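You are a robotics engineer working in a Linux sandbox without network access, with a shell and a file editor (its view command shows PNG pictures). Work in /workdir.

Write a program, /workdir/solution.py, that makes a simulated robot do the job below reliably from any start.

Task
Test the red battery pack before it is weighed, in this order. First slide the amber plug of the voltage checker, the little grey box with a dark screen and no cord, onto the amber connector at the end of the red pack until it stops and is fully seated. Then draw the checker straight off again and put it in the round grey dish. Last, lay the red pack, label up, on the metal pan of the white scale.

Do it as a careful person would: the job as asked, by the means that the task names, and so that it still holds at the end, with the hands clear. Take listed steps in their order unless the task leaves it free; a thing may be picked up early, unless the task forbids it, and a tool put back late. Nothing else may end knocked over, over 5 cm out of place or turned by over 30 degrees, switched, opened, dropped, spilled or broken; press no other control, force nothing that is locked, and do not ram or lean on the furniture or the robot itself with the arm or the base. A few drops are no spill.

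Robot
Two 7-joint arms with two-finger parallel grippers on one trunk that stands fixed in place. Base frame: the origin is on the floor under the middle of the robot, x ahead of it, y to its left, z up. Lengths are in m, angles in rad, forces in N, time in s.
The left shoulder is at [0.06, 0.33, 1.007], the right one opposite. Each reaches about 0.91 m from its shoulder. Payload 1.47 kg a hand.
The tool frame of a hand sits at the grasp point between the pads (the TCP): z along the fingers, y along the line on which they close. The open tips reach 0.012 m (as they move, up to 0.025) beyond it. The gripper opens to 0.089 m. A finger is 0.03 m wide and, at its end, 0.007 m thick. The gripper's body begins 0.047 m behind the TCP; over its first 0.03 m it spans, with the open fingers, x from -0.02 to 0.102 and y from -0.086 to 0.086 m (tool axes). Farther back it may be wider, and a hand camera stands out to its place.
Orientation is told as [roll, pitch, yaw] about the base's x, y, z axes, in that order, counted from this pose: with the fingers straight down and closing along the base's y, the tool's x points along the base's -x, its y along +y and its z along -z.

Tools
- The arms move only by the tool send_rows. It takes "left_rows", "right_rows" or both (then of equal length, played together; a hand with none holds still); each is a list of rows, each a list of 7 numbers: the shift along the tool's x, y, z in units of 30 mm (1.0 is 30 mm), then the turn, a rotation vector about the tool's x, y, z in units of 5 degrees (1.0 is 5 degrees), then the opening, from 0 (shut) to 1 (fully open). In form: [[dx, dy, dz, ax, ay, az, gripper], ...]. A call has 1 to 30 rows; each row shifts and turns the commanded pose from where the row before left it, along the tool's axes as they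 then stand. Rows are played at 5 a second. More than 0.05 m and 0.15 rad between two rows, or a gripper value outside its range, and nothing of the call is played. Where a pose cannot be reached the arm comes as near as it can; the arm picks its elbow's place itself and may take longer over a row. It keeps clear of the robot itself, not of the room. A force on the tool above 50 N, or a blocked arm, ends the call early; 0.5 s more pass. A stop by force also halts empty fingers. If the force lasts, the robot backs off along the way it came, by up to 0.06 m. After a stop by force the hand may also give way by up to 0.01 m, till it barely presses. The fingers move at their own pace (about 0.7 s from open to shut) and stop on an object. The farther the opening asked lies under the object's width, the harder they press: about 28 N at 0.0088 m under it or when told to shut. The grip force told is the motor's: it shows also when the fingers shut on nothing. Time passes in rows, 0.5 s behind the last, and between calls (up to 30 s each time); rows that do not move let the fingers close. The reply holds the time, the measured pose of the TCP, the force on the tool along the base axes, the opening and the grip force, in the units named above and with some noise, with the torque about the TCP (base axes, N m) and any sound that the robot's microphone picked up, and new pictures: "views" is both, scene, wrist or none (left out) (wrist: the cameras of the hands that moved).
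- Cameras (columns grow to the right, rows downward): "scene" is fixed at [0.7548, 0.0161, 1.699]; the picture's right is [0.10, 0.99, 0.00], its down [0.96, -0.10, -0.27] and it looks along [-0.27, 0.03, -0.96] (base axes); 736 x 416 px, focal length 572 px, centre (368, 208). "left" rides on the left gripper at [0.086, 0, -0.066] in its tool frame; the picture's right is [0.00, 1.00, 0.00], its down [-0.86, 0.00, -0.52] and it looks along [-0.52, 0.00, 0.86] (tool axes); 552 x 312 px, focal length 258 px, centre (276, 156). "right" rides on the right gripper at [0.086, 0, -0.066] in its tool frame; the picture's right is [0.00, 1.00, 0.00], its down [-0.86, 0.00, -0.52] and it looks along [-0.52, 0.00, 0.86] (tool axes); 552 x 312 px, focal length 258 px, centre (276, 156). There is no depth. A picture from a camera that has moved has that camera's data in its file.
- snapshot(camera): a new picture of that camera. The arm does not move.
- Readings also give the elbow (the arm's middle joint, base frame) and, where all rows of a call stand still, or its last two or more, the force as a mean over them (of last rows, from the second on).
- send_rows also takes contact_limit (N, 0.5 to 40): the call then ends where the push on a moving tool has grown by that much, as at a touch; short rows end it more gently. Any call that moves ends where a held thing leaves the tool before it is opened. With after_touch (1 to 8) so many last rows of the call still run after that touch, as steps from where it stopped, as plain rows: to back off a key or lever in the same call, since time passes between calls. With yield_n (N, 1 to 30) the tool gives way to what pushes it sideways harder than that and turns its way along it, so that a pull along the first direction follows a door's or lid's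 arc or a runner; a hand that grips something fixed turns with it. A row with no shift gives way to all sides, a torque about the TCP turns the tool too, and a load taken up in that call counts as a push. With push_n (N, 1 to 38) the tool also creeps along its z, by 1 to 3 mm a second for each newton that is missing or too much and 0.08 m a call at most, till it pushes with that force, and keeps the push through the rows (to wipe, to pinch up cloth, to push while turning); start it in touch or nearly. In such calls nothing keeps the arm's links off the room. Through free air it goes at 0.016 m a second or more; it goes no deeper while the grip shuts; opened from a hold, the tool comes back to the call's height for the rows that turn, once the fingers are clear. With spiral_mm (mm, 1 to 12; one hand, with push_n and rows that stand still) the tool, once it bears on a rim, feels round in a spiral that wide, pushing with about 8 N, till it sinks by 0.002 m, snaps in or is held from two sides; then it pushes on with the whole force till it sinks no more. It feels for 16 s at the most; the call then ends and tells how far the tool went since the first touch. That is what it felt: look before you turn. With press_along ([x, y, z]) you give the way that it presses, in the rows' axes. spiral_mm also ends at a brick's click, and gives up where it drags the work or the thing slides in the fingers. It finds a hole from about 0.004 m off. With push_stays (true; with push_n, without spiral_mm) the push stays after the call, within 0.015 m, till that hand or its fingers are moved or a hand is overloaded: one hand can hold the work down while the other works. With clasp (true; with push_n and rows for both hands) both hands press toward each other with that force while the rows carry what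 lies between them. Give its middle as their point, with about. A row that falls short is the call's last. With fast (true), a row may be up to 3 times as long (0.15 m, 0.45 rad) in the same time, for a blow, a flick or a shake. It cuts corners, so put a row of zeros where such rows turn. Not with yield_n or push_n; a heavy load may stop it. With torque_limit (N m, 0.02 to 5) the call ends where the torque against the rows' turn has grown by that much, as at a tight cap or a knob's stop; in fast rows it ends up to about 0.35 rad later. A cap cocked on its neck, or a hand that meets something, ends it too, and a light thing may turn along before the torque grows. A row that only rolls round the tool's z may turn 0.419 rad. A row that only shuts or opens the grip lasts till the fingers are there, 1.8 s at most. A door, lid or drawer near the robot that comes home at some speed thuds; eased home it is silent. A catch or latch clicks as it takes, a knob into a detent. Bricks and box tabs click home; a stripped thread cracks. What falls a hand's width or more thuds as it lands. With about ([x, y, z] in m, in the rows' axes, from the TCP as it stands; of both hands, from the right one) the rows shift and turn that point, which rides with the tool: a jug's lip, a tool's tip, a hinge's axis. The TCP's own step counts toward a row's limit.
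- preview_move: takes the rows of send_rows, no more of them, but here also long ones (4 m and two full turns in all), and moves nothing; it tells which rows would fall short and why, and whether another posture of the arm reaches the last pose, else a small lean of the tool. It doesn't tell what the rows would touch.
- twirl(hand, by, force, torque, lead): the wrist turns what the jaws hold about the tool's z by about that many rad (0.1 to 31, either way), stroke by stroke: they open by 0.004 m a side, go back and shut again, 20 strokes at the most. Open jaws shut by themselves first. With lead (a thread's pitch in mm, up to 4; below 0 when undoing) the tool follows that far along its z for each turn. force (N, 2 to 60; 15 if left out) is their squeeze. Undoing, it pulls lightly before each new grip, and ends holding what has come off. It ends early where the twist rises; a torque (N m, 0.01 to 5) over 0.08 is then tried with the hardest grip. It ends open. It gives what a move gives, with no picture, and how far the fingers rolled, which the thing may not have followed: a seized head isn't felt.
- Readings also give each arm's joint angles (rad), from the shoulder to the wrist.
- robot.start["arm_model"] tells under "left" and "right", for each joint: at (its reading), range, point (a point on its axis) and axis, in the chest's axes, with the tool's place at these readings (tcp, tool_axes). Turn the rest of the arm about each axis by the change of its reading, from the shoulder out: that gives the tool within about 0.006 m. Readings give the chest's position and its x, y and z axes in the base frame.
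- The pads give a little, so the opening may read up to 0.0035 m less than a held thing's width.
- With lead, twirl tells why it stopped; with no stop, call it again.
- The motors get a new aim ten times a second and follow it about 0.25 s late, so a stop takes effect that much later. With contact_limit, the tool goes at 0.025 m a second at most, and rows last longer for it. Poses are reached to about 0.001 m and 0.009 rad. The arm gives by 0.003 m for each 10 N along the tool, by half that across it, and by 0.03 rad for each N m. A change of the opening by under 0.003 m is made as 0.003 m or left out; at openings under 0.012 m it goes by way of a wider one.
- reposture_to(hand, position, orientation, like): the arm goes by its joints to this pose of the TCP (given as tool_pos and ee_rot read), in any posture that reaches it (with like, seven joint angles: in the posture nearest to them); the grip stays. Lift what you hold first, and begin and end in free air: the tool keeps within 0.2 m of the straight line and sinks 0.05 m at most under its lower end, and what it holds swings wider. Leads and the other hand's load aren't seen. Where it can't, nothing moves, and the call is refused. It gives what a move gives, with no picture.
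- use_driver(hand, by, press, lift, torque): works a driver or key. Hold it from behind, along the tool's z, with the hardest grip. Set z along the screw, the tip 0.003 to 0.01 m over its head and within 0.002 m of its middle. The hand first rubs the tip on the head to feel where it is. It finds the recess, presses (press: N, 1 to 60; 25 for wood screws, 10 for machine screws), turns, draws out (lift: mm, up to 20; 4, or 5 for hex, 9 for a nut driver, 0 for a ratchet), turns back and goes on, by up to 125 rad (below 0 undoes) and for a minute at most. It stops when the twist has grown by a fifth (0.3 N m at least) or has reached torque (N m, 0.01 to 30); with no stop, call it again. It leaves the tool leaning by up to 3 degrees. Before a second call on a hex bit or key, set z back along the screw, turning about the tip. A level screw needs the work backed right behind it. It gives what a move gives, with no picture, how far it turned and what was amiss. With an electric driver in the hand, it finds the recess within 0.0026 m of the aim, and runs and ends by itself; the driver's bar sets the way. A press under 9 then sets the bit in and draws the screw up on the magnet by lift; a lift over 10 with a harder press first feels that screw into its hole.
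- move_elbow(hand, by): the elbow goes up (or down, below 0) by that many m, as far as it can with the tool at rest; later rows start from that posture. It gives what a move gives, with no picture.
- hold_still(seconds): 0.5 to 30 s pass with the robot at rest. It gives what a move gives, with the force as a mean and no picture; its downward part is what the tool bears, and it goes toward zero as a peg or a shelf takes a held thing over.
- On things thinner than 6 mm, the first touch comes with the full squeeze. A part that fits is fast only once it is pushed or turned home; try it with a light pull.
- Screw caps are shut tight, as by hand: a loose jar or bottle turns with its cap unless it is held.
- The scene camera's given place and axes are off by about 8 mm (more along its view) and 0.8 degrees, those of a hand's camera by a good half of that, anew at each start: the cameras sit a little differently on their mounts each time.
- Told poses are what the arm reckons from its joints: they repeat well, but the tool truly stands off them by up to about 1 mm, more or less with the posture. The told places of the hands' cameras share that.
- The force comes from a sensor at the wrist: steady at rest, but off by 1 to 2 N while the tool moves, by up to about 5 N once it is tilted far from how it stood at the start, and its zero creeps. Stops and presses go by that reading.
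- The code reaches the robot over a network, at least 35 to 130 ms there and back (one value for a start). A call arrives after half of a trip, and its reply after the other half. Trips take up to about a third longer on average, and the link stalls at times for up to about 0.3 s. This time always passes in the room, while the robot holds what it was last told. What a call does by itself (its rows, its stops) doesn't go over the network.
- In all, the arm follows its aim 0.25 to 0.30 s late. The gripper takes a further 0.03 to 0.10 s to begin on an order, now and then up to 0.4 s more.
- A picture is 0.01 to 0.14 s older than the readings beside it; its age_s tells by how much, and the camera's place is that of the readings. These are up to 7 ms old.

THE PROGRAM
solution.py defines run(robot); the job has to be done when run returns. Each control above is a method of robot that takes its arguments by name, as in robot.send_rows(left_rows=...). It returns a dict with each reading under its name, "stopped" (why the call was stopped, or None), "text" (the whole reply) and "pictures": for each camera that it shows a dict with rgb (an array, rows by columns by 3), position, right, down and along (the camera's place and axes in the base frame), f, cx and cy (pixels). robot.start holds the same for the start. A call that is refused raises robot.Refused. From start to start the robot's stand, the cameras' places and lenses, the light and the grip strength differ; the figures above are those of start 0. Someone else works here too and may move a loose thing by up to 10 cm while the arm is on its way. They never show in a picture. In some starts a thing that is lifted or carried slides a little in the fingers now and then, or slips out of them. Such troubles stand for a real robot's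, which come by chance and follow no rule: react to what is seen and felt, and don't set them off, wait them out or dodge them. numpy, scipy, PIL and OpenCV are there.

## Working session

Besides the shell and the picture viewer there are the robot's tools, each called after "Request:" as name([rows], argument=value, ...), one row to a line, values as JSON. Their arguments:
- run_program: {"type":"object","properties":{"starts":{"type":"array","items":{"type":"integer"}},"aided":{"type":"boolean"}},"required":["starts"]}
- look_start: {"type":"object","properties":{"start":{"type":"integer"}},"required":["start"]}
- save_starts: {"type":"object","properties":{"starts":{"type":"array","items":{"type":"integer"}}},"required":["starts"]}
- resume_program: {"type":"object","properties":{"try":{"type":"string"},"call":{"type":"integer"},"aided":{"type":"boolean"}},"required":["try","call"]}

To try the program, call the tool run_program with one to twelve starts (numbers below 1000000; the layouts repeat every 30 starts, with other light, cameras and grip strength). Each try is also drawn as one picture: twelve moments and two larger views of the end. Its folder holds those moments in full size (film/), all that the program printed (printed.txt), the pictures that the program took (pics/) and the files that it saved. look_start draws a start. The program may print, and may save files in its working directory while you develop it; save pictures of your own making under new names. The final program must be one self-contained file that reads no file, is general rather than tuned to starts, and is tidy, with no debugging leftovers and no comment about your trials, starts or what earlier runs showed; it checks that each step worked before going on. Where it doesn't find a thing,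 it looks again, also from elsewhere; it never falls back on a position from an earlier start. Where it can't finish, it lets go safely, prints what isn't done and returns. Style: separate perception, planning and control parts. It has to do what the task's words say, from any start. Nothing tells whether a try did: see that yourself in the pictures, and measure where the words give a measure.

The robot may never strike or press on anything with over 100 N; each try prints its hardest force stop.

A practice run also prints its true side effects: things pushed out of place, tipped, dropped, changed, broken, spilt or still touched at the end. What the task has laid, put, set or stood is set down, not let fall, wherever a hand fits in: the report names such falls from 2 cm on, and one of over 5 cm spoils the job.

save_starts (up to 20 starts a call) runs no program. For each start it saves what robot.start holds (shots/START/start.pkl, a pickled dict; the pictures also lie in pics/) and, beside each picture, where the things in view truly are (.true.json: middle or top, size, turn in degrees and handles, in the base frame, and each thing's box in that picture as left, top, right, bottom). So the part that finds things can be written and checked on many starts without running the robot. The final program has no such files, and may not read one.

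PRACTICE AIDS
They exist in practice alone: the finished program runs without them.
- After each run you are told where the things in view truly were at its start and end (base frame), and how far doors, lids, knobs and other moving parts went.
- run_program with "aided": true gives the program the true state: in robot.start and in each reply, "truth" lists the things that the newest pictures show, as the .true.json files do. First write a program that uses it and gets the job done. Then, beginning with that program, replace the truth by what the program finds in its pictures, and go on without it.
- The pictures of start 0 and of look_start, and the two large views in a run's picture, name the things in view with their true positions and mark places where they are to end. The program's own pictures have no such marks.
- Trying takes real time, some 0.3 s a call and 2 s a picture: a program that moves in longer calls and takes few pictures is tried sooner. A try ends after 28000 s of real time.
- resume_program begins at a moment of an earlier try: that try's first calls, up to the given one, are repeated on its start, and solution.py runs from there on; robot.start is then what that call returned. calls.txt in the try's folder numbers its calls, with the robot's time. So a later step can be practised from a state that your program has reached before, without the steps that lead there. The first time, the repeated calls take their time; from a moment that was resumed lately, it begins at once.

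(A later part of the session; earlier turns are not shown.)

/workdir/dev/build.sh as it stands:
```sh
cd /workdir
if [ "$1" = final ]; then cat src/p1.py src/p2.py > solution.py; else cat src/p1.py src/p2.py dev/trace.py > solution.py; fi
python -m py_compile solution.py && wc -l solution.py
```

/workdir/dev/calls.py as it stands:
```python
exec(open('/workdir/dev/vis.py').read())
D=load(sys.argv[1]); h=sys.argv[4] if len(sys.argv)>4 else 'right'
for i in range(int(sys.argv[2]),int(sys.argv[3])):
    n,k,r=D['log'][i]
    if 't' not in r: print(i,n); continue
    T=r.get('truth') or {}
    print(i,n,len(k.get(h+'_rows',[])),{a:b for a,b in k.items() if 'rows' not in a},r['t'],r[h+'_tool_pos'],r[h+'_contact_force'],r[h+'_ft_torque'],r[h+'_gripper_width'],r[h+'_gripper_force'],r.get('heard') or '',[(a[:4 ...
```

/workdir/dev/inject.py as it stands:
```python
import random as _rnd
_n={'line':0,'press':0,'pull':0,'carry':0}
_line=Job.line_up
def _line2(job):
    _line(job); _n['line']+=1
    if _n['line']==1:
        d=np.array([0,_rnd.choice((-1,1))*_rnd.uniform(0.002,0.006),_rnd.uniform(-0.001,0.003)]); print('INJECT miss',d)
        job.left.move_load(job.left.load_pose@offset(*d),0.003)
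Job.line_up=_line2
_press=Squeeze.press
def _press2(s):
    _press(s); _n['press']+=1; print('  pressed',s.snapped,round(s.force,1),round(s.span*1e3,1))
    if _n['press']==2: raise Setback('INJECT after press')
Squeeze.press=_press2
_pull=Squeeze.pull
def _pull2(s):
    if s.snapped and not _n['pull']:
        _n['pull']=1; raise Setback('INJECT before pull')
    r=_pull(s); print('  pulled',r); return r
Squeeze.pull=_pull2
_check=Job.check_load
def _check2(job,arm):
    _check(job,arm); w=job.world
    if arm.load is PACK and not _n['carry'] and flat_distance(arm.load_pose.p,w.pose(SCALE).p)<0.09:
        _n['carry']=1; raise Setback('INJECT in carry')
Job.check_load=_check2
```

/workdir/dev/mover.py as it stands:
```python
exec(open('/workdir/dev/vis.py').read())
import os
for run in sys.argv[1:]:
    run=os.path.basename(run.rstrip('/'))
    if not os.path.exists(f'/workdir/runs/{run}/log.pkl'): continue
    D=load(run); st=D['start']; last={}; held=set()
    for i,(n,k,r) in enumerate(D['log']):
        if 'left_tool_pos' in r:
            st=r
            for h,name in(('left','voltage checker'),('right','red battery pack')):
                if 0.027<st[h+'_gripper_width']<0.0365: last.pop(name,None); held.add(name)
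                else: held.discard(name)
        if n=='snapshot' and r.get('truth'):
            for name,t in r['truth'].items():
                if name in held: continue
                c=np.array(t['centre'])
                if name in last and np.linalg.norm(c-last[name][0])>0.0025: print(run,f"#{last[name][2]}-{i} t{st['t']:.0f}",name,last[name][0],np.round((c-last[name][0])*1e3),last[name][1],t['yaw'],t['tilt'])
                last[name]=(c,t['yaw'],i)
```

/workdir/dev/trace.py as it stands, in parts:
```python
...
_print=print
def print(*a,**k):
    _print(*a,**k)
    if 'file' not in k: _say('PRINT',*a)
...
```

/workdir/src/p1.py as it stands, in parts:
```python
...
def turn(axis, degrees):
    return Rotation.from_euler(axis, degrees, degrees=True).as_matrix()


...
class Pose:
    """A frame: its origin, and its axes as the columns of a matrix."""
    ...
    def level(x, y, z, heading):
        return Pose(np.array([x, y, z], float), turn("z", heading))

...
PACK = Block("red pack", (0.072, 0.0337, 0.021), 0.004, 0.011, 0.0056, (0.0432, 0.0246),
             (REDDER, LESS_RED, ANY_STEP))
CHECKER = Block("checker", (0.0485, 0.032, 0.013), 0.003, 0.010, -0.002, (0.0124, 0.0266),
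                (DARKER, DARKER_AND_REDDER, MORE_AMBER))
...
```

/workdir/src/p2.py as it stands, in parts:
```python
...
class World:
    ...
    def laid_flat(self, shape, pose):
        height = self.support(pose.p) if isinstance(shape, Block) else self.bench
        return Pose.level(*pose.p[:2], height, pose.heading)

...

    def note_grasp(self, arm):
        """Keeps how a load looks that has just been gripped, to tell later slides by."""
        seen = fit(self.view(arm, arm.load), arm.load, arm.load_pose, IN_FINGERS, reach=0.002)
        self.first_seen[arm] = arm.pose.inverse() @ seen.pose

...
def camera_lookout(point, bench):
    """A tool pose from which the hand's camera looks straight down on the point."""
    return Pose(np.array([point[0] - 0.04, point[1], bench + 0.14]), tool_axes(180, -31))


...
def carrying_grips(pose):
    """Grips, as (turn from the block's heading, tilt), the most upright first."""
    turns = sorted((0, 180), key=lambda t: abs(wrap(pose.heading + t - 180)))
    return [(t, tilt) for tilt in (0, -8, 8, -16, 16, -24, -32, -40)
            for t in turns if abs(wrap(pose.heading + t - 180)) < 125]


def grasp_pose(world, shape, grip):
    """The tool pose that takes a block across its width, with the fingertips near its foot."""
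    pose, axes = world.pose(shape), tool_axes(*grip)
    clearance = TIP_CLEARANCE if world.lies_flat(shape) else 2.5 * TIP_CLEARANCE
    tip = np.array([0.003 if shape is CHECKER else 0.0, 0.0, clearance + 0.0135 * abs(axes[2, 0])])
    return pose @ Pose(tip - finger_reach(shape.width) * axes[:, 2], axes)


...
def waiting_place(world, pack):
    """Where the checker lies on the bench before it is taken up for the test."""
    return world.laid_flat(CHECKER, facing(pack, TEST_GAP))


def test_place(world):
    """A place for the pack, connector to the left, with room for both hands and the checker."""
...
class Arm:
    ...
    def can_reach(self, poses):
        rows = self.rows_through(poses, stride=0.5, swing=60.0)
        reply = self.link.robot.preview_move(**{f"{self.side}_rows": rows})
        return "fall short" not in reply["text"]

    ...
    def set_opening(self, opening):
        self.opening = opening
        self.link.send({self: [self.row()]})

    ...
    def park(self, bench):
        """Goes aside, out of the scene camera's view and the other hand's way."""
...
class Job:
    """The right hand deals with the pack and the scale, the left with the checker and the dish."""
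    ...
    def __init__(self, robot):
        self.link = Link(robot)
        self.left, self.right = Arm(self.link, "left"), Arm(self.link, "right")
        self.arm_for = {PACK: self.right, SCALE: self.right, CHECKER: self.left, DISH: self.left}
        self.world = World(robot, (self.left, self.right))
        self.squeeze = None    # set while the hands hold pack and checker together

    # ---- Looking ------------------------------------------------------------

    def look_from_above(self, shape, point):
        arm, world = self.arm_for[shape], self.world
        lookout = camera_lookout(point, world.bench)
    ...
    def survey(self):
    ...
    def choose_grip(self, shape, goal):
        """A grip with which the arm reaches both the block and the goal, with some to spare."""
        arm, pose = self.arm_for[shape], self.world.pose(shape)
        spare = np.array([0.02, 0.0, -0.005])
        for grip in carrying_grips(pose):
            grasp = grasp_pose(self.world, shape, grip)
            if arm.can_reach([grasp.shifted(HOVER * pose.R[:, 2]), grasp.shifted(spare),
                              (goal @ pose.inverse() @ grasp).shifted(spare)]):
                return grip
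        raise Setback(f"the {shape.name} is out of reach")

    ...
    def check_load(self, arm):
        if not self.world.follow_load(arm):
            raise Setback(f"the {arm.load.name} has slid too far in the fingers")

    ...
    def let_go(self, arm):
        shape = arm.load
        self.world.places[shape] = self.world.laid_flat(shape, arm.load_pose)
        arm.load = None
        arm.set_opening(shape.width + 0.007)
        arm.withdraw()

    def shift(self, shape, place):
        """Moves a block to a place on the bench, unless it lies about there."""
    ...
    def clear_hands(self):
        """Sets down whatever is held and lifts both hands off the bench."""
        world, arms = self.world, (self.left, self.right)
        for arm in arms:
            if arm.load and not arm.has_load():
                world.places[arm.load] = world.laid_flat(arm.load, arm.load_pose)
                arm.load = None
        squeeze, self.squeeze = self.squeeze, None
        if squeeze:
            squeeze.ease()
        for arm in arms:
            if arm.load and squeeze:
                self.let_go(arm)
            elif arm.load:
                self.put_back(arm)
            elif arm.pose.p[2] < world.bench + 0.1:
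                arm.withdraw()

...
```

```bash
cd /workdir && python dev/mover.py runs/021*; grep -v " sq " runs/021_start13/trace.txt | grep -A48 "INJECT after press" | cut -c1-175 | grep -v "locate\|dish\|scale"; grep -v " sq " runs/021_start10/trace.txt | grep -B9 "does not lie where it was put" | cut -c1-175
```

```text
021_start10 #72-74 t90 voltage checker [0.61  0.057 0.756] [-54.  11.   0.] -180.0 -180.0 90
021_start10 #347-356 t420 voltage checker [0.611 0.029 0.756] [0. 0. 4.] -179.0 -179.0 79
021_start10 #390-393 t470 voltage checker [0.611 0.03  0.76 ] [13. 27. -4.] -179.0 168.0 90
021_start10 #548-555 t658 grey parts dish [0.59 0.22 0.76] [0. 3. 0.] -90.0 -90.0 0
021_start11 #30-39 t56 red battery pack [ 0.711 -0.1    0.76 ] [-19.  48.   0.] -90.0 -96.0 90
021_start11 #430-437 t508 grey parts dish [0.59 0.17 0.76] [1. 3. 0.] -90.0 -90.0 0
021_start12 #174-181 t207 grey parts dish [0.59 0.22 0.76] [1. 3. 0.] -90.0 -90.0 0
021_start13 #19-23 t36 voltage checker [0.621 0.07  0.756] [ 84. -19.   0.] -90.0 -93.0 90
 246.5 PRINT Setback: INJECT after press
 246.5 # 219 clear_hands
 260.9 # 233 survey
 278.6     v58 confirm True red pack n41 s0.70 sh1.00 (613.2 -74.8 750.3 h88.1 p-0.0 r-0.0) d (-1.4 0.1 -0.0 h0.1 p-0.0 r-0.0) err [-0.6  1.7  0.3] tilt90 yaw178.0
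 287.4     v60 confirm True checker n41 s0.58 sh1.00 (618.1 4.6 750.3 h-91.7 p-0.0 r0.0) d (-0.3 0.4 0.0 h0.1 p-0.0 r0.0) err [ 1.9 -0.4 -3.7] tilt90 yaw178.0
 290.6 # 252 plug_in
 290.6 # 252 draw_off
 290.6 # 252 hold_for_test red pack (613.2 -74.8 750.3 h88.1 p-0.0 r-0.0)
 290.6 # 252 try_pick red pack (0, 12.0)
 295.6     v61 confirm True red pack n1 s0.63 sh1.00 (612.0 -75.8 750.3 h87.5 p0.0 r0.0) d (-1.1 1.1 -0.0 h-0.6 p0.0 r0.0) err [-1.7  0.7  0.3] tilt90 yaw178.0
 300.9     v62 confirm True red pack n1 s0.51 sh1.00 (611.6 -78.7 750.3 h88.0 p-0.0 r0.0) d (-2.9 0.3 -0.0 h0.5 p-0.0 r0.0) err [-2.2 -2.2  0.3] tilt90 yaw178.0
 302.1     v63 grasp red pack n1 s0.58 sh0.73 (612.0 -78.7 750.3 h87.5 p-1.0 r0.2) d (-0.0 0.1 -0.0 h0.3 p-1.0 r-0.0) err [-1.7 -2.2  0.4] tilt90 yaw177.0
 302.1 # 260 hold_for_test checker (618.1 4.6 750.3 h-91.7 p-0.0 r0.0)
 302.1 # 260 try_pick checker (0, 12.0)
 306.3     v64 confirm True checker n1 s0.76 sh0.93 (618.6 1.5 750.3 h-93.6 p-0.0 r-0.0) d (3.1 0.7 0.0 h-1.9 p-0.0 r-0.0) err [ 0.3 -3.5 -3.7] tilt90 yaw177.0
 311.9     v65 confirm True checker n1 s0.63 sh0.91 (618.2 -0.2 750.3 h-93.0 p-0.0 r0.0) d (1.7 -0.4 0.0 h0.6 p-0.0 r0.0) err [-0.1 -5.2 -3.7] tilt90 yaw177.0
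 313.2     v66 grasp checker n1 s0.52 sh0.62 (618.6 -0.2 750.7 h-93.6 p-0.1 r0.0) d (-0.0 0.2 0.4 h0.1 p-0.1 r0.0) err [ 0.3 -5.2 -3.3] tilt90 yaw177.0
 316.8   # 272 send_rows stopped:  heard: pop
 318.5 PRINT   pulled True
 318.5     v67 follow sag0.0 checker n10 s0.74 sh0.71 (619.6 11.2 749.4 h-93.6 p-0.8 r-0.0) d (-0.1 0.0 -0.1 h0.2 p-0.6 r0.0) err [ 0.2 -4.8 -3.5] tilt90 yaw176.0
 318.5     v68 follow sag0.0 red pack n10 s0.53 sh0.74 (611.3 -90.5 749.8 h87.7 p-1.7 r0.2) d (0.0 0.2 3.6 h0.2 p-0.7 r-0.0) err [-1.5 -2.   0. ] tilt90 yaw177.0
 318.5 PRINT Setback: the plug may have sat on the connector only in part
 318.5 # 276 clear_hands
 318.5 # 276 put_back left
 318.5 # 276 carry checker (618.2 -0.2 750.3 h-93.0 p-0.0 r0.0)
 321.0     v69 follow sag0.0 checker n10 s0.64 sh0.71 (619.1 11.0 761.8 h-93.8 p-1.8 r0.0) d (-0.2 0.0 2.1 h-0.1 p-1.6 r0.0) err [-0.3 -4.9 -3. ] tilt90 yaw176.0
 322.3     v70 follow sag0.0 checker n10 s0.49 sh0.71 (619.1 0.5 761.7 h-92.3 p-1.0 r-0.0) d (-0.1 0.3 1.9 h0.1 p-0.9 r-0.0) err [ 0.9 -4.5 -3.2] tilt90 yaw178.0
 324.9   # 282 send_rows stopped: stopped in row 9 (left hand): the force on the tool changed by as much as was asked; the commanded pose now lies on the row's line, as far al
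 328.7 # 285 put_back right
 328.7 # 285 carry red pack (611.6 -78.7 750.3 h88.0 p-0.0 r0.0)
 331.0     v71 follow sag0.0 red pack n10 s0.58 sh0.74 (611.4 -90.8 773.9 h87.8 p-0.8 r0.2) d (-0.0 0.1 -0.3 h0.3 p0.1 r0.0) err [-1.4 -1.3 -0. ] tilt90 yaw177.0
 332.4     v72 follow sag0.0 red pack n10 s0.56 sh0.73 (611.4 -77.9 774.4 h88.7 p-0.8 r-0.2) d (-0.0 -0.0 -0.2 h0.1 p0.4 r0.0) err [-1.4 -1.4  0.5] tilt90 yaw178.0
 336.1   # 291 send_rows stopped: stopped in row 14 (right hand): the force on the tool changed by as much as was asked; the commanded pose now lies on the row's line, as far 
 339.9 # 294 survey
 357.7     v74 confirm True red pack n41 s0.70 sh1.00 (612.9 -74.6 750.3 h88.0 p0.0 r-0.0) d (-0.1 -0.1 -0.0 h0.1 p0.0 r-0.0) err [0.1 1.9 0.3] tilt90 yaw178.0
  77.8 # 65 hold_for_test red pack (609.9 -50.0 749.9 h90.0 p0.0 r0.0)
  77.8 # 65 try_pick red pack (0, 12.0)
  79.2     v20 confirm True red pack n1 s0.91 sh1.00 (609.6 -49.9 749.9 h90.2 p0.0 r-0.0) d (-0.1 0.3 -0.0 h0.3 p0.0 r-0.0) err [-0.5 -0.4 -0.1] tilt90 yaw-180.0
  84.5     v21 confirm True red pack n1 s0.76 sh1.00 (609.6 -49.4 749.9 h90.2 p0.0 r0.0) d (0.5 -0.0 -0.0 h0.0 p0.0 r0.0) err [-0.4  0.1 -0.1] tilt90 yaw-180.0
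  86.1     v22 grasp red pack n1 s0.67 sh0.74 (609.6 -49.3 749.9 h90.2 p0.1 r0.0) d (0.0 -0.4 0.1 h0.5 p0.1 r0.0) err [-0.4  0.2 -0.1] tilt90 yaw180.0
  86.1 # 73 hold_for_test checker (609.6 61.9 749.9 h-90.2 p0.0 r0.0)
  86.1 # 73 try_pick checker (0, 12.0)
  90.5     v23 confirm False checker n1 s0.01 sh1.00 (608.7 62.4 749.9 h-88.9 p0.0 r-0.0) d (-0.9 -1.0 -0.0 h1.0 p0.0 r-0.0) err [ 52.8 -10.6  -0.1] tilt90 yaw-180.0
  90.5     v24 confirm True checker n41 s0.87 sh1.00 (556.7 73.4 749.9 h-89.9 p0.0 r0.0) d (-0.8 0.5 -0.0 h-0.1 p0.0 r0.0) err [ 0.7  0.4 -0.1] tilt90 yaw-180.0
  90.5 PRINT Setback: the checker does not lie where it was put
--
 452.8     v94 confirm True red pack n1 s0.78 sh1.00 (610.7 -44.9 749.9 h90.7 p-0.0 r-0.0) d (0.1 1.3 0.0 h0.1 p-0.0 r-0.0) err [-0.4  0.6 -0.1] tilt88 yaw-180.0
 457.9     v95 confirm True red pack n1 s0.57 sh1.00 (610.8 -45.0 749.9 h90.9 p-0.0 r-0.0) d (-0.1 -0.1 0.0 h0.2 p-0.0 r-0.0) err [-0.3  0.5 -0.1] tilt88 yaw-180.0
 459.5     v96 grasp red pack n1 s0.73 sh0.71 (610.3 -45.0 750.5 h90.6 p-1.9 r-0.1) d (0.0 0.2 0.6 h0.3 p-1.9 r0.0) err [-0.7  0.5  0.6] tilt88 yaw-180.0
 459.5 # 389 hold_for_test checker (611.0 32.9 749.9 h-89.2 p0.0 r0.0)
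 459.5 # 389 try_pick checker (0, 12.0)
 463.7     v97 confirm False checker n1 s0.47 sh0.90 (611.1 28.9 749.9 h-89.8 p0.0 r-0.0) d (4.0 0.0 0.0 h-0.5 p0.0 r-0.0) err [ 0.1 -6.1  1.9] tilt80 yaw-179.0
 463.7     v98 confirm False checker n41 s0.18 sh1.00 (610.8 49.1 749.9 h-87.9 p0.0 r0.0) d (-3.3 0.5 -0.0 h-1.7 p0.0 r0.0) err [-0.  14.1  1.9] tilt80 yaw-179.0
 463.7 # 391 locate checker [0.611  0.0329 0.7499]
 470.4     v99 confirm True checker n41 s0.91 sh1.00 (625.2 61.5 749.9 h-101.7 p-0.0 r-0.0) d (0.1 0.3 -0.0 h-0.2 p-0.0 r-0.0) err [ 0.2 -0.4 -0.1] tilt90 yaw168.0
 470.4 PRINT Setback: the checker does not lie where it was put
```

```bash
cd /workdir && grep -A22 "deliver checker" runs/021_start12/trace.txt | cut -c1-185; n=$(grep "set_down checker" runs/021_start12/trace.txt | tail -1 | awk '{print $3}'); python dev/calls.py 021_start12 $((n-2)) $((n+8)) left | cut -c1-260
```

```text
 183.3 # 159 deliver checker dish
 183.3 # 159 carry checker (589.9 223.3 751.1 h-89.4 p0.0 r0.0)
 186.0     v44 follow sag0.0 checker n10 s0.54 sh0.70 (608.7 39.6 781.2 h-89.3 p-1.0 r-0.2) d (-0.1 -0.5 1.2 h0.1 p-1.9 r-0.0) err [-0.2 -6.4 -3.7] tilt90 yaw-180.0
 187.3     v45 follow sag0.0 checker n10 s0.44 sh0.70 (604.6 70.1 781.7 h-89.4 p0.4 r0.3) d (-0.1 -0.5 1.4 h-0.0 p-0.6 r-0.0) err [-0.3 -6.9 -3.3] tilt90 yaw-180.0
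 188.7     v46 follow sag0.0 checker n10 s0.50 sh0.70 (602.6 101.2 781.5 h-89.2 p0.2 r0.3) d (-0.0 -0.0 1.4 h0.1 p-0.8 r-0.0) err [-0.3 -6.8 -3.5] tilt90 yaw-180.0
 190.1     v47 follow sag0.0 checker n10 s0.60 sh0.70 (600.2 131.6 781.7 h-89.2 p0.3 r-0.2) d (-0.1 -0.2 1.5 h0.2 p-0.6 r-0.0) err [-0.8 -6.4 -3.3] tilt90 yaw-180.0
 191.4     v48 follow sag0.0 checker n10 s0.57 sh0.70 (596.0 161.8 781.3 h-89.2 p0.6 r-0.2) d (-0.1 -0.2 1.6 h0.1 p-0.4 r-0.0) err [ 0.  -7.2 -2.7] tilt90 yaw-180.0
 192.8     v49 follow sag0.0 checker n10 s0.57 sh0.70 (592.4 192.3 781.8 h-89.3 p0.0 r0.3) d (-0.1 -0.2 1.6 h0.2 p-0.5 r-0.0) err [-0.6 -6.7 -3.2] tilt90 yaw-180.0
 194.2     v50 follow sag0.0 checker n10 s0.62 sh0.70 (590.0 223.9 781.1 h-89.3 p0.0 r-0.2) d (-0.1 -0.2 1.4 h0.2 p-1.0 r-0.0) err [ 0.1 -7.1 -2.9] tilt90 yaw-180.0
 194.2     v51 confirm True dish n1 s0.57 sh0.61 (590.1 219.4 749.1 h0.0 p0.0 r0.0) d (0.1 -0.6 0.0 h-0.0 p0.0 r0.0) err [ 0.1 -0.6 -0.9] tilt0 yaw-90.0
 194.2 # 175 set_down checker 0.7511162047507034
 198.5   # 176 send_rows stopped: stopped in row 18 (left hand): the force on the tool changed by as much as was asked; the commanded pose now lies on the row's line, as far along as t 
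 202.2 # 179 locate dish [0.5901 0.2194 0.7491]
 207.2     v52 confirm True dish n6 s0.70 sh1.00 (591.4 223.0 749.1 h-0.0 p-0.0 r0.0) d (0.1 -0.0 0.0 h-0.0 p-0.0 r0.0) err [ 0.4  0.  -0.9] tilt0 yaw-90.0
 207.2 # 182 locate checker [0.5914 0.223  0.7491]
 208.6     v53 confirm True checker n41 s0.71 sh1.00 (591.1 228.0 751.1 h-88.9 p-0.0 r0.0) d (0.6 -0.0 0.0 h-0.2 p-0.0 r0.0) err [ 0.2  0.  -0.9] tilt90 yaw-179.0
 211.2 # 186 deliver red pack scale
 211.2 # 186 carry red pack (665.3 -265.7 779.1 h90.6 p0.0 r0.0)
 213.7     v54 follow sag0.0 red pack n10 s0.74 sh0.73 (609.6 -54.3 790.1 h90.9 p0.1 r0.2) d (0.0 0.1 1.8 h-0.0 p0.2 r-0.0) err [-0.5  0.2 -1.9] tilt90 yaw-179.0
 215.0     v55 follow sag0.0 red pack n10 s0.74 sh0.73 (618.2 -85.9 790.5 h90.7 p0.6 r-0.3) d (-0.0 0.0 0.1 h-0.1 p0.8 r-0.0) err [ 0.1  0.6 -0.6] tilt90 yaw-180.0
 216.4     v56 follow sag0.0 red pack n10 s0.76 sh0.73 (625.6 -114.4 789.0 h90.9 p0.4 r-0.0) d (-0.1 0.2 0.1 h0.1 p0.8 r0.0) err [-0.5  1.1 -1. ] tilt90 yaw-180.0
 218.8     v57 follow sag0.0 red pack n10 s0.77 sh0.73 (632.9 -144.9 790.5 h90.9 p0.4 r-0.1) d (-0.1 0.1 0.2 h0.0 p0.8 r0.0) err [-0.2  0.6 -0.6] tilt90 yaw-180.0
 220.1     v58 follow sag0.0 red pack n10 s0.73 sh0.73 (642.2 -175.7 790.2 h91.1 p0.9 r-0.1) d (0.0 0.1 0.1 h0.1 p0.9 r-0.0) err [ 0.1  0.8 -0.9] tilt90 yaw-179.0
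--
 301.3 # 272 deliver checker dish
 301.3 # 272 locate dish [0.5913 0.223  0.7491]
 303.4     v83 confirm True dish n6 s0.69 sh1.00 (591.7 223.2 749.1 h-0.0 p0.0 r0.0) d (0.1 -0.0 0.0 h-0.0 p0.0 r0.0) err [ 0.7  0.2 -0.9] tilt0 yaw-90.0
 303.4 # 275 locate checker [0.5917 0.2232 0.7491]
 304.8     v84 confirm True checker n42 s0.80 sh1.00 (590.8 227.5 755.5 h-88.7 p-1.1 r-1.4) d (0.7 0.0 0.9 h-0.0 p-3.5 r-0.0) err [-0.1 -0.4  3.6] tilt90 yaw-179.0
 307.4 PRINT Done: the pack is tested and on the pan, and the checker is in the dish.
 307.4 END
173 snapshot
174 snapshot
175 send_rows 20 {'contact_limit': 3} 198.5 [0.5909, 0.2278, 0.7794] [-0.1, -0.2, 0.9] [0.03, 0.0, 0.0] 0.032 26.5  []
176 send_rows 1 {} 199.5 [0.5909, 0.2278, 0.7793] [0.1, 0.0, 0.3] [0.0, 0.01, 0.0] 0.0388 0.0  []
177 send_rows 4 {} 200.9 [0.5904, 0.228, 0.8197] [0.1, 0.1, 0.1] [-0.02, 0.02, 0.0] 0.0388 0.1  []
178 send_rows 1 {} 202.2 [0.5904, 0.228, 0.8195] [0.0, -0.2, 0.1] [0.02, 0.0, 0.0] 0.0888 0.1  []
179 preview_move
180 send_rows 21 {} 207.2 [0.5499, 0.2181, 0.8891] [-0.3, -0.6, -0.4] [0.07, -0.06, 0.04] 0.0888 0.0  []
181 snapshot
182 preview_move
```

```bash
cd /workdir && python - <<'E'
s=open('src/p2.py').read()
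s=s.replace('''            self.squeeze = None
            for arm in (self.left, self.right):
                self.check_load(arm)
''','''            self.squeeze = None
            for arm in (self.left, self.right):
                world.note_below(arm)
            for arm in (self.left, self.right):
                self.check_load(arm)
''')
s=s.replace('''        self.world.places[shape] = self.world.laid_flat(shape, arm.load_pose)
        arm.load = None
        arm.set_opening(shape.width + 0.007)''','''        self.world.note_below(arm)
        arm.load = None
        arm.set_opening(shape.width + 0.007)''')
s=s.replace('''                world.places[arm.load] = world.laid_flat(arm.load, arm.load_pose)
                arm.load = None''','''                world.note_below(arm)
                arm.load = None''')
s=s.replace('''    def note_grasp(self, arm):''','''    def note_below(self, arm):
        """Takes the spot right below a load as the place where it lies."""
        self.places[arm.load] = self.laid_flat(arm.load, arm.load_pose)

    def note_grasp(self, arm):''')
open('src/p2.py','w').write(s)
E
cat > dev/inject_reach.py <<'E'
def _run(robot):
    job=Job(robot); job.survey(); w=job.world; place=test_place(w)
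    for shape,goal in((PACK,place),(CHECKER,waiting_place(w,place))):
        home=w.places[shape]; arm=job.arm_for[shape]; out=[]
        for b in range(0,360,30):
            for dh in(-15,15):
                w.places[shape]=Pose.level(*(home.p+0.1*turn('z',b)[:,0]),home.heading+dh)
                try: g=job.choose_grip(shape,goal)
                except Setback: g=None
                out.append(f'{b}/{dh}:{g}'+('' if arm.can_reach([camera_lookout(w.places[shape].p,w.bench)]) else 'NOLOOK'))
        w.places[shape]=home; _print(shape.name,*out)
E
cp dev/inject_reach.py dev/inject.py; sh dev/build.sh; python dev/mover.py runs/01[4689]* runs/02* | cut -c1-120
```

```text
1319 solution.py
014_start10 #28-38 t54 red battery pack [ 0.711 -0.05   0.76 ] [-26.  78.   0.] -90.0 -97.0 90
014_start4 #60-62 t88 voltage checker [0.61  0.035 0.756] [ 51. -12.   0.] -180.0 -180.0 90
014_start6 #15-19 t28 voltage checker [0.621 0.17  0.756] [ 18. -50.   1.] -90.0 -91.0 90
014_start6 #19-22 t30 voltage checker [0.639 0.12  0.757] [ 11. -26.  -1.] -91.0 -94.0 90
016_start12 #15-19 t29 voltage checker [0.621 0.12  0.756] [-46. -77.   0.] -90.0 -91.0 90
016_start12 #19-22 t31 voltage checker [0.575 0.043 0.756] [-4. -6.  0.] -91.0 -91.0 90
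016_start15 #15-19 t30 voltage checker [0.621 0.07  0.756] [-60.  31.   0.] -90.0 -89.0 90
016_start15 #22-26 t38 grey parts dish [0.59 0.17 0.76] [ -3. -12.  25.] -90.0 -78.0 60
016_start15 #26-28 t39 grey parts dish [0.587 0.158 0.785] [  6.  22. -25.] -78.0 -91.0 0
016_start18 #19-23 t34 voltage checker [0.621 0.12  0.756] [ 54. -73.   0.] -90.0 -103.0 90
016_start19 #28-38 t54 red battery pack [ 0.711 -0.05   0.76 ] [-71. -12.   0.] -90.0 -89.0 90
018_start24 #30-40 t56 red battery pack [ 0.711 -0.05   0.76 ] [-39. -58.   0.] -90.0 -90.0 90
018_start26 #154-158 t179 red battery pack [ 0.618 -0.05   0.76 ] [84.  2.  0.] -174.0 -173.0 90
019_start0 #15-19 t30 voltage checker [0.621 0.17  0.756] [-56.  -7.   0.] -90.0 -104.0 90
019_start1 #137-141 t182 voltage checker [0.605 0.102 0.766] [ 60. -33. -10.] 173.0 170.0 90
019_start3 #157-161 t193 red battery pack [ 0.61  -0.051  0.76 ] [84. -4.  0.] 179.0 -179.0 90
019_start5 #211-213 t271 bench scale [ 0.64  -0.26   0.761] [  5. -65.   0.] -90.0 -91.0 0
020_start6 #88-96 t125 voltage checker [0.603 0.196 0.756] [  2. -22.   0.] -95.0 -95.0 90
020_start7 #96-104 t148 voltage checker [0.598 0.105 0.756] [  1. -22.   0.] -83.0 -83.0 90
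020_start7 #126-134 t189 red battery pack [ 0.665 -0.229  0.76 ] [ 0. 24.  0.] -90.0 -90.0 90
020_start8 #99-107 t137 voltage checker [0.586 0.151 0.756] [  1. -21.   0.] -93.0 -93.0 90
020_start8 #131-139 t175 red battery pack [ 0.672 -0.181  0.76 ] [ 1. 24.  0.] -91.0 -91.0 90
020_start9 #85-93 t124 voltage checker [0.602 0.105 0.756] [  1. -23.   0.] -83.0 -83.0 90
021_start10 #72-74 t90 voltage checker [0.61  0.057 0.756] [-54.  11.   0.] -180.0 -180.0 90
021_start10 #347-356 t420 voltage checker [0.611 0.029 0.756] [0. 0. 4.] -179.0 -179.0 79
021_start10 #390-393 t470 voltage checker [0.611 0.03  0.76 ] [13. 27. -4.] -179.0 168.0 90
021_start10 #548-555 t658 grey parts dish [0.59 0.22 0.76] [0. 3. 0.] -90.0 -90.0 0
021_start11 #30-39 t56 red battery pack [ 0.711 -0.1    0.76 ] [-19.  48.   0.] -90.0 -96.0 90
021_start11 #430-437 t508 grey parts dish [0.59 0.17 0.76] [1. 3. 0.] -90.0 -90.0 0
021_start12 #174-181 t207 grey parts dish [0.59 0.22 0.76] [1. 3. 0.] -90.0 -90.0 0
021_start13 #19-23 t36 voltage checker [0.621 0.07  0.756] [ 84. -19.   0.] -90.0 -93.0 90
```

Request:
run_program(starts=[0,1], aided=true)

```text
start 0: the program ran to its end; ended at 51 s after 182 calls; force stops 0; side effects: none; picture: runs/022_start0/film.png
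truly, at the start (base frame, m): red battery pack middle [0.711, 0.0, 0.76], turned -90.0 degrees; voltage checker middle [0.621, 0.17, 0.756], turned -90.0 degrees; grey parts dish middle [0.59, 0.27, 0.76], turned -90.0 degrees; scale pan top [0.664, -0.21, 0.78], turned -90.0 degrees; scale power button middle [0.572, -0.165, 0.772], slid to -0.0 (shut 0.0, open 0.002); tare button middle [0.572, -0.255, 0.772], slid to -0.0 (shut 0.0, open 0.002); bench scale middle [0.64, -0.21, 0.761], turned -90.0 degrees; scale pan middle [0.664, -0.21, 0.778], slid to 0.0001 (shut -0.001, open 0.004)
truly, at the end (base frame, m): red battery pack middle [0.711, 0.0, 0.76], turned -90.0 degrees; voltage checker middle [0.621, 0.17, 0.756], turned -90.0 degrees; grey parts dish middle [0.59, 0.27, 0.76], turned -90.0 degrees; scale pan top [0.664, -0.21, 0.78], turned -90.0 degrees; tare button middle [0.572, -0.255, 0.772], slid to -0.0 (shut 0.0, open 0.002); scale power button middle [0.572, -0.165, 0.772], slid to -0.0 (shut 0.0, open 0.002); bench scale middle [0.64, -0.21, 0.761], turned -90.0 degrees; scale pan middle [0.664, -0.21, 0.778], slid to 0.0001 (shut -0.001, open 0.004)
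truly, parts that move: scale power button slides from 0 (shut) to 2 (open) mm: -0 at the start, -0 to -0 on the way, -0 at the end; tare button slides from 0 (shut) to 2 (open) mm: -0 at the start, -0 to -0 on the way, -0 at the end; scale pan slides from -1 (shut) to 4 (open) mm: 0.1 at the start, 0.1 to 0.1 on the way, 0.1 at the end; pliers handle turns from 0 (shut) to 35 (open) degrees: -0 at the start, -0 to -0 on the way, -0 at the end
red pack 0/-15:None 0/15:(0, -32) 30/-15:None 30/15:(0, -32) 60/-15:None 60/15:(0, -32) 90/-15:(0, -32) 90/15:(0, -24) 120/-15:(0, -8) 120/15:(0, -8) 150/-15:(0, 0) 150/15:(0, 0) 180/-15:(0, 0) 180/15:(0, 0) 210/-15:(0, 0) 210/15:(0, 0) 240/-15:(0, 0) 240/15:(0, 0) 270/-15:(0, 0) 270/15:(0, 0) 300/-15:(0, -16) 300/15:(0, -16) 330/-15:(0, -32) 330/15:(0, -24)
checker 0/-15:(180, 0) 0/15:(180, 0) 30/-15:(180, 0) 30/15:(180, 0) 60/-15:(180, 0) 60/15:(180, 0) 90/-15:(180, 0) 90/15:(180, 0) 120/-15:(180, 0) 120/15:(180, 0) 150/-15:(180, 0) 150/15:(180, 0) 180/-15:(180, 0) 180/15:(180, 0) 210/-15:(180, 0) 210/15:(180, 0) 240/-15:(180, 0) 240/15:(180, 0) 270/-15:(180, 0) 270/15:(180, 0) 300/-15:(180, 0) 300/15:(180, 0) 330/-15:(180, 0) 330/15:(180, 0)

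start 1: the program ran to its end; ended at 48 s after 154 calls; force stops 0; side effects: none; picture: runs/022_start1/film.png
truly, at the start (base frame, m): red battery pack middle [0.711, -0.1, 0.76], turned -90.0 degrees; voltage checker middle [0.621, 0.07, 0.756], turned -90.0 degrees; grey parts dish middle [0.59, 0.17, 0.76], turned -90.0 degrees; scale pan top [0.664, -0.31, 0.78], turned -90.0 degrees; scale power button middle [0.572, -0.265, 0.772], slid to -0.0 (shut 0.0, open 0.002); tare button middle [0.572, -0.355, 0.772], slid to -0.0 (shut 0.0, open 0.002); bench scale middle [0.64, -0.31, 0.761], turned -90.0 degrees; scale pan middle [0.664, -0.31, 0.778], slid to 0.0001 (shut -0.001, open 0.004)
truly, at the end (base frame, m): red battery pack middle [0.711, -0.1, 0.76], turned -90.0 degrees; voltage checker middle [0.621, 0.07, 0.756], turned -90.0 degrees; grey parts dish middle [0.59, 0.17, 0.76], turned -90.0 degrees; scale pan top [0.664, -0.31, 0.78], turned -90.0 degrees; tare button middle [0.572, -0.355, 0.772], slid to -0.0 (shut 0.0, open 0.002); scale power button middle [0.572, -0.265, 0.772], slid to -0.0 (shut 0.0, open 0.002); bench scale middle [0.64, -0.31, 0.761], turned -90.0 degrees; scale pan middle [0.664, -0.31, 0.778], slid to 0.0001 (shut -0.001, open 0.004)
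truly, parts that move: scale power button slides from 0 (shut) to 2 (open) mm: -0 at the start, -0 to -0 on the way, -0 at the end; tare button slides from 0 (shut) to 2 (open) mm: -0 at the start, -0 to -0 on the way, -0 at the end; scale pan slides from -1 (shut) to 4 (open) mm: 0.1 at the start, 0.1 to 0.1 on the way, 0.1 at the end; pliers handle turns from 0 (shut) to 35 (open) degrees: -0 at the start, -0 to -0 on the way, -0 at the end
red pack 0/-15:(0, -24) 0/15:(0, -24) 30/-15:(0, -32) 30/15:(0, -24) 60/-15:(0, -24) 60/15:(0, -16) 90/-15:(0, -8) 90/15:(0, -8) 120/-15:(0, 0) 120/15:(0, 0) 150/-15:(0, 0) 150/15:(0, 0) 180/-15:(0, 0) 180/15:(0, 0) 210/-15:(0, 0) 210/15:(0, 0) 240/-15:(0, 0) 240/15:(0, 0) 270/-15:(0, 0) 270/15:(0, 0) 300/-15:(0, -8) 300/15:(0, -8) 330/-15:(0, -16) 330/15:(0, -16)
checker 0/-15:(180, 0) 0/15:(180, 0) 30/-15:(180, 0) 30/15:(180, 0) 60/-15:(180, 0) 60/15:(180, 0) 90/-15:(180, 0) 90/15:(180, 0) 120/-15:(180, 0) 120/15:(180, 0) 150/-15:(180, 0) 150/15:(180, 0) 180/-15:(180, 0) 180/15:(180, 0) 210/-15:(180, 0) 210/15:(180, 0) 240/-15:(180, 0) 240/15:(180, 0) 270/-15:(180, 0) 270/15:(180, 0) 300/-15:(180, 0) 300/15:(180, 0) 330/-15:(180, -8) 330/15:(180, -8)
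```

```bash
cd /workdir && python - <<'E'
s=open('src/p2.py').read()
s=s.replace('''        spare = np.array([0.02, 0.0, -0.005])
        for grip in carrying_grips(pose):
            grasp = grasp_pose(self.world, shape, grip)
''','''        for margin, grip in itertools.product((0.02, 0.004), carrying_grips(pose)):
            grasp, spare = grasp_pose(self.world, shape, grip), (margin, 0.0, -0.005)
''')
open('src/p2.py','w').write(s)
E
cat > dev/inject_far.py <<'E'
import random as _rnd
_survey=Job.survey; _once=[]
def _survey2(job):
    _survey(job)
    if _once: return
    _once.append(1); w=job.world
    for shape,bs in((CHECKER,(0,180,180,225,270,315)),(PACK,(0,30,60))):
        arm=job.arm_for[shape]; home=w.places[shape]; b=_rnd.choice(bs); dh=_rnd.choice((-15,-15,15))
        goal=Pose.level(*(home.p+(0.08 if b==180 else 0.1)*turn('z',b)[:,0]),home.heading+dh)
        print('INJECT far',shape.name,b,dh)
        try: job.shift(shape,goal)
        except Setback as e: print('  inject:',e); job.clear_hands()
        arm.park(w.bench)
    _survey(job)
Job.survey=_survey2
E
cp dev/inject_far.py dev/inject.py; sh dev/build.sh
```

```text
1318 solution.py
```

Request:
run_program(starts=[0,3,6,2], aided=true)

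```text
start 0: the program ran to its end; ended at 417 s after 380 calls; force stops 0; side effects: none; picture: runs/023_start0/film.png
truly, at the start (base frame, m): red battery pack middle [0.711, 0.0, 0.76], turned -90.0 degrees; voltage checker middle [0.621, 0.17, 0.756], turned -90.0 degrees; grey parts dish middle [0.59, 0.27, 0.76], turned -90.0 degrees; scale pan top [0.664, -0.21, 0.78], turned -90.0 degrees; scale power button middle [0.572, -0.165, 0.772], slid to -0.0 (shut 0.0, open 0.002); tare button middle [0.572, -0.255, 0.772], slid to -0.0 (shut 0.0, open 0.002); bench scale middle [0.64, -0.21, 0.761], turned -90.0 degrees; scale pan middle [0.664, -0.21, 0.778], slid to 0.0001 (shut -0.001, open 0.004)
truly, at the end (base frame, m): red battery pack middle [0.665, -0.211, 0.791], turned -180.0 degrees; voltage checker middle [0.59, 0.268, 0.758], turned 180.0 degrees; grey parts dish middle [0.59, 0.27, 0.76], turned -90.0 degrees; scale pan top [0.664, -0.21, 0.78], turned -90.0 degrees; tare button middle [0.572, -0.255, 0.772], slid to -0.0 (shut 0.0, open 0.002); scale power button middle [0.572, -0.165, 0.772], slid to -0.0 (shut 0.0, open 0.002); bench scale middle [0.64, -0.21, 0.761], turned -90.0 degrees; scale pan middle [0.664, -0.21, 0.778], slid to 0.0003 (shut -0.001, open 0.004)
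truly, parts that move: scale power button slides from 0 (shut) to 2 (open) mm: -0 at the start, -0 to -0 on the way, -0 at the end; tare button slides from 0 (shut) to 2 (open) mm: -0 at the start, -0 to -0 on the way, -0 at the end; scale pan slides from -1 (shut) to 4 (open) mm: 0.1 at the start, 0.1 to 0.4 on the way, 0.3 at the end; pliers handle turns from 0 (shut) to 35 (open) degrees: -0 at the start, -0 to -0 on the way, -0 at the end
INJECT far checker 0 15
INJECT far red pack 60 -15
Setback: the red pack slipped out of the fingers
Setback: a move was stopped: stopped in row 1 (right hand): the held thing left the tool; the commanded pose is now the measured one
Setback: the red pack slipped out of the fingers
Done: the pack is tested and on the pan, and the checker is in the dish.

start 3: the program ran to its end; ended at 275 s after 269 calls; force stops 0; side effects: none; picture: runs/023_start3/film.png
truly, at the start (base frame, m): red battery pack middle [0.711, 0.0, 0.76], turned -90.0 degrees; voltage checker middle [0.621, 0.17, 0.756], turned -90.0 degrees; grey parts dish middle [0.59, 0.27, 0.76], turned -90.0 degrees; scale pan top [0.664, -0.21, 0.78], turned -90.0 degrees; scale power button middle [0.572, -0.165, 0.772], slid to -0.0 (shut 0.0, open 0.002); tare button middle [0.572, -0.255, 0.772], slid to -0.0 (shut 0.0, open 0.002); bench scale middle [0.64, -0.21, 0.761], turned -90.0 degrees; scale pan middle [0.664, -0.21, 0.778], slid to 0.0001 (shut -0.001, open 0.004)
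truly, at the end (base frame, m): red battery pack middle [0.664, -0.21, 0.791], turned -180.0 degrees; voltage checker middle [0.59, 0.266, 0.758], turned -180.0 degrees; grey parts dish middle [0.59, 0.27, 0.76], turned -90.0 degrees; scale pan top [0.664, -0.21, 0.78], turned -90.0 degrees; tare button middle [0.572, -0.255, 0.772], slid to -0.0 (shut 0.0, open 0.002); scale power button middle [0.572, -0.165, 0.772], slid to -0.0 (shut 0.0, open 0.002); bench scale middle [0.64, -0.21, 0.761], turned -90.0 degrees; scale pan middle [0.664, -0.21, 0.778], slid to 0.0003 (shut -0.001, open 0.004)
truly, parts that move: scale power button slides from 0 (shut) to 2 (open) mm: -0 at the start, -0 to -0 on the way, -0 at the end; tare button slides from 0 (shut) to 2 (open) mm: -0 at the start, -0 to -0 on the way, -0 at the end; scale pan slides from -1 (shut) to 4 (open) mm: 0.1 at the start, 0.1 to 0.3 on the way, 0.3 at the end; motor bell turns from 0 (shut) to 360 (open) degrees: 0 at the start, 0 to 0 on the way, 0 at the end; pliers handle turns from 0 (shut) to 35 (open) degrees: -0 at the start, -0 to -0 on the way, -0 at the end
INJECT far checker 0 15
INJECT far red pack 30 15
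Done: the pack is tested and on the pan, and the checker is in the dish.

start 6: the program ran to its end; ended at 234 s after 238 calls; force stops 0; side effects: none; picture: runs/023_start6/film.png
truly, at the start (base frame, m): red battery pack middle [0.711, 0.0, 0.76], turned -90.0 degrees; voltage checker middle [0.621, 0.17, 0.756], turned -90.0 degrees; grey parts dish middle [0.59, 0.27, 0.76], turned -90.0 degrees; scale pan top [0.664, -0.21, 0.78], turned -90.0 degrees; scale power button middle [0.572, -0.165, 0.772], slid to -0.0 (shut 0.0, open 0.002); tare button middle [0.572, -0.255, 0.772], slid to -0.0 (shut 0.0, open 0.002); bench scale middle [0.64, -0.21, 0.761], turned -90.0 degrees; scale pan middle [0.664, -0.21, 0.778], slid to 0.0001 (shut -0.001, open 0.004)
truly, at the end (base frame, m): red battery pack middle [0.664, -0.212, 0.791], turned -180.0 degrees; voltage checker middle [0.591, 0.268, 0.758], turned -180.0 degrees; grey parts dish middle [0.591, 0.27, 0.76], turned -90.0 degrees; scale pan top [0.664, -0.21, 0.78], turned -90.0 degrees; tare button middle [0.572, -0.255, 0.772], slid to -0.0 (shut 0.0, open 0.002); scale power button middle [0.572, -0.165, 0.772], slid to -0.0 (shut 0.0, open 0.002); bench scale middle [0.64, -0.21, 0.761], turned -90.0 degrees; scale pan middle [0.664, -0.21, 0.778], slid to 0.0003 (shut -0.001, open 0.004)
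truly, parts that move: scale power button slides from 0 (shut) to 2 (open) mm: -0 at the start, -0 to -0 on the way, -0 at the end; tare button slides from 0 (shut) to 2 (open) mm: -0 at the start, -0 to -0 on the way, -0 at the end; scale pan slides from -1 (shut) to 4 (open) mm: 0.1 at the start, 0.1 to 0.4 on the way, 0.3 at the end; motor bell turns from 0 (shut) to 360 (open) degrees: 0 at the start, 0 to 0 on the way, 0 at the end; motor bell turns from 0 (shut) to 360 (open) degrees: 0 at the start, 0 to 0 on the way, 0 at the end; motor bell turns from 0 (shut) to 360 (open) degrees: 0 at the start, 0 to 0 on the way, 0 at the end; pliers handle turns from 0 (shut) to 35 (open) degrees: -0 at the start, -0 to -0 on the way, -0 at the end
INJECT far checker 180 15
INJECT far red pack 30 -15
  inject: the red pack is out of reach
Done: the pack is tested and on the pan, and the checker is in the dish.

start 2: the program ran to its end; ended at 260 s after 256 calls; force stops 0; side effects: none; picture: runs/023_start2/film.png
truly, at the start (base frame, m): red battery pack middle [0.711, -0.05, 0.76], turned -90.0 degrees; voltage checker middle [0.621, 0.12, 0.756], turned -90.0 degrees; grey parts dish middle [0.59, 0.22, 0.76], turned -90.0 degrees; scale pan top [0.664, -0.26, 0.78], turned -90.0 degrees; scale power button middle [0.572, -0.215, 0.772], slid to -0.0 (shut 0.0, open 0.002); tare button middle [0.572, -0.305, 0.772], slid to -0.0 (shut 0.0, open 0.002); bench scale middle [0.64, -0.26, 0.761], turned -90.0 degrees; scale pan middle [0.664, -0.26, 0.778], slid to 0.0001 (shut -0.001, open 0.004)
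truly, at the end (base frame, m): red battery pack middle [0.665, -0.263, 0.791], turned -180.0 degrees; voltage checker middle [0.59, 0.219, 0.758], turned -180.0 degrees; grey parts dish middle [0.591, 0.22, 0.76], turned -90.0 degrees; scale pan top [0.664, -0.26, 0.78], turned -90.0 degrees; tare button middle [0.572, -0.305, 0.772], slid to -0.0 (shut 0.0, open 0.002); scale power button middle [0.572, -0.215, 0.772], slid to -0.0 (shut 0.0, open 0.002); bench scale middle [0.64, -0.26, 0.761], turned -90.0 degrees; scale pan middle [0.664, -0.26, 0.778], slid to 0.0003 (shut -0.001, open 0.004)
truly, parts that move: scale power button slides from 0 (shut) to 2 (open) mm: -0 at the start, -0 to -0 on the way, -0 at the end; tare button slides from 0 (shut) to 2 (open) mm: -0 at the start, -0 to -0 on the way, -0 at the end; scale pan slides from -1 (shut) to 4 (open) mm: 0.1 at the start, 0.1 to 0.4 on the way, 0.3 at the end; motor bell turns from 0 (shut) to 360 (open) degrees: 0 at the start, 0 to 0 on the way, 0 at the end; pliers handle turns from 0 (shut) to 35 (open) degrees: -0 at the start, -0 to -0 on the way, -0 at the end
INJECT far checker 225 15
INJECT far red pack 30 15
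Done: the pack is tested and on the pan, and the checker is in the dish.
```

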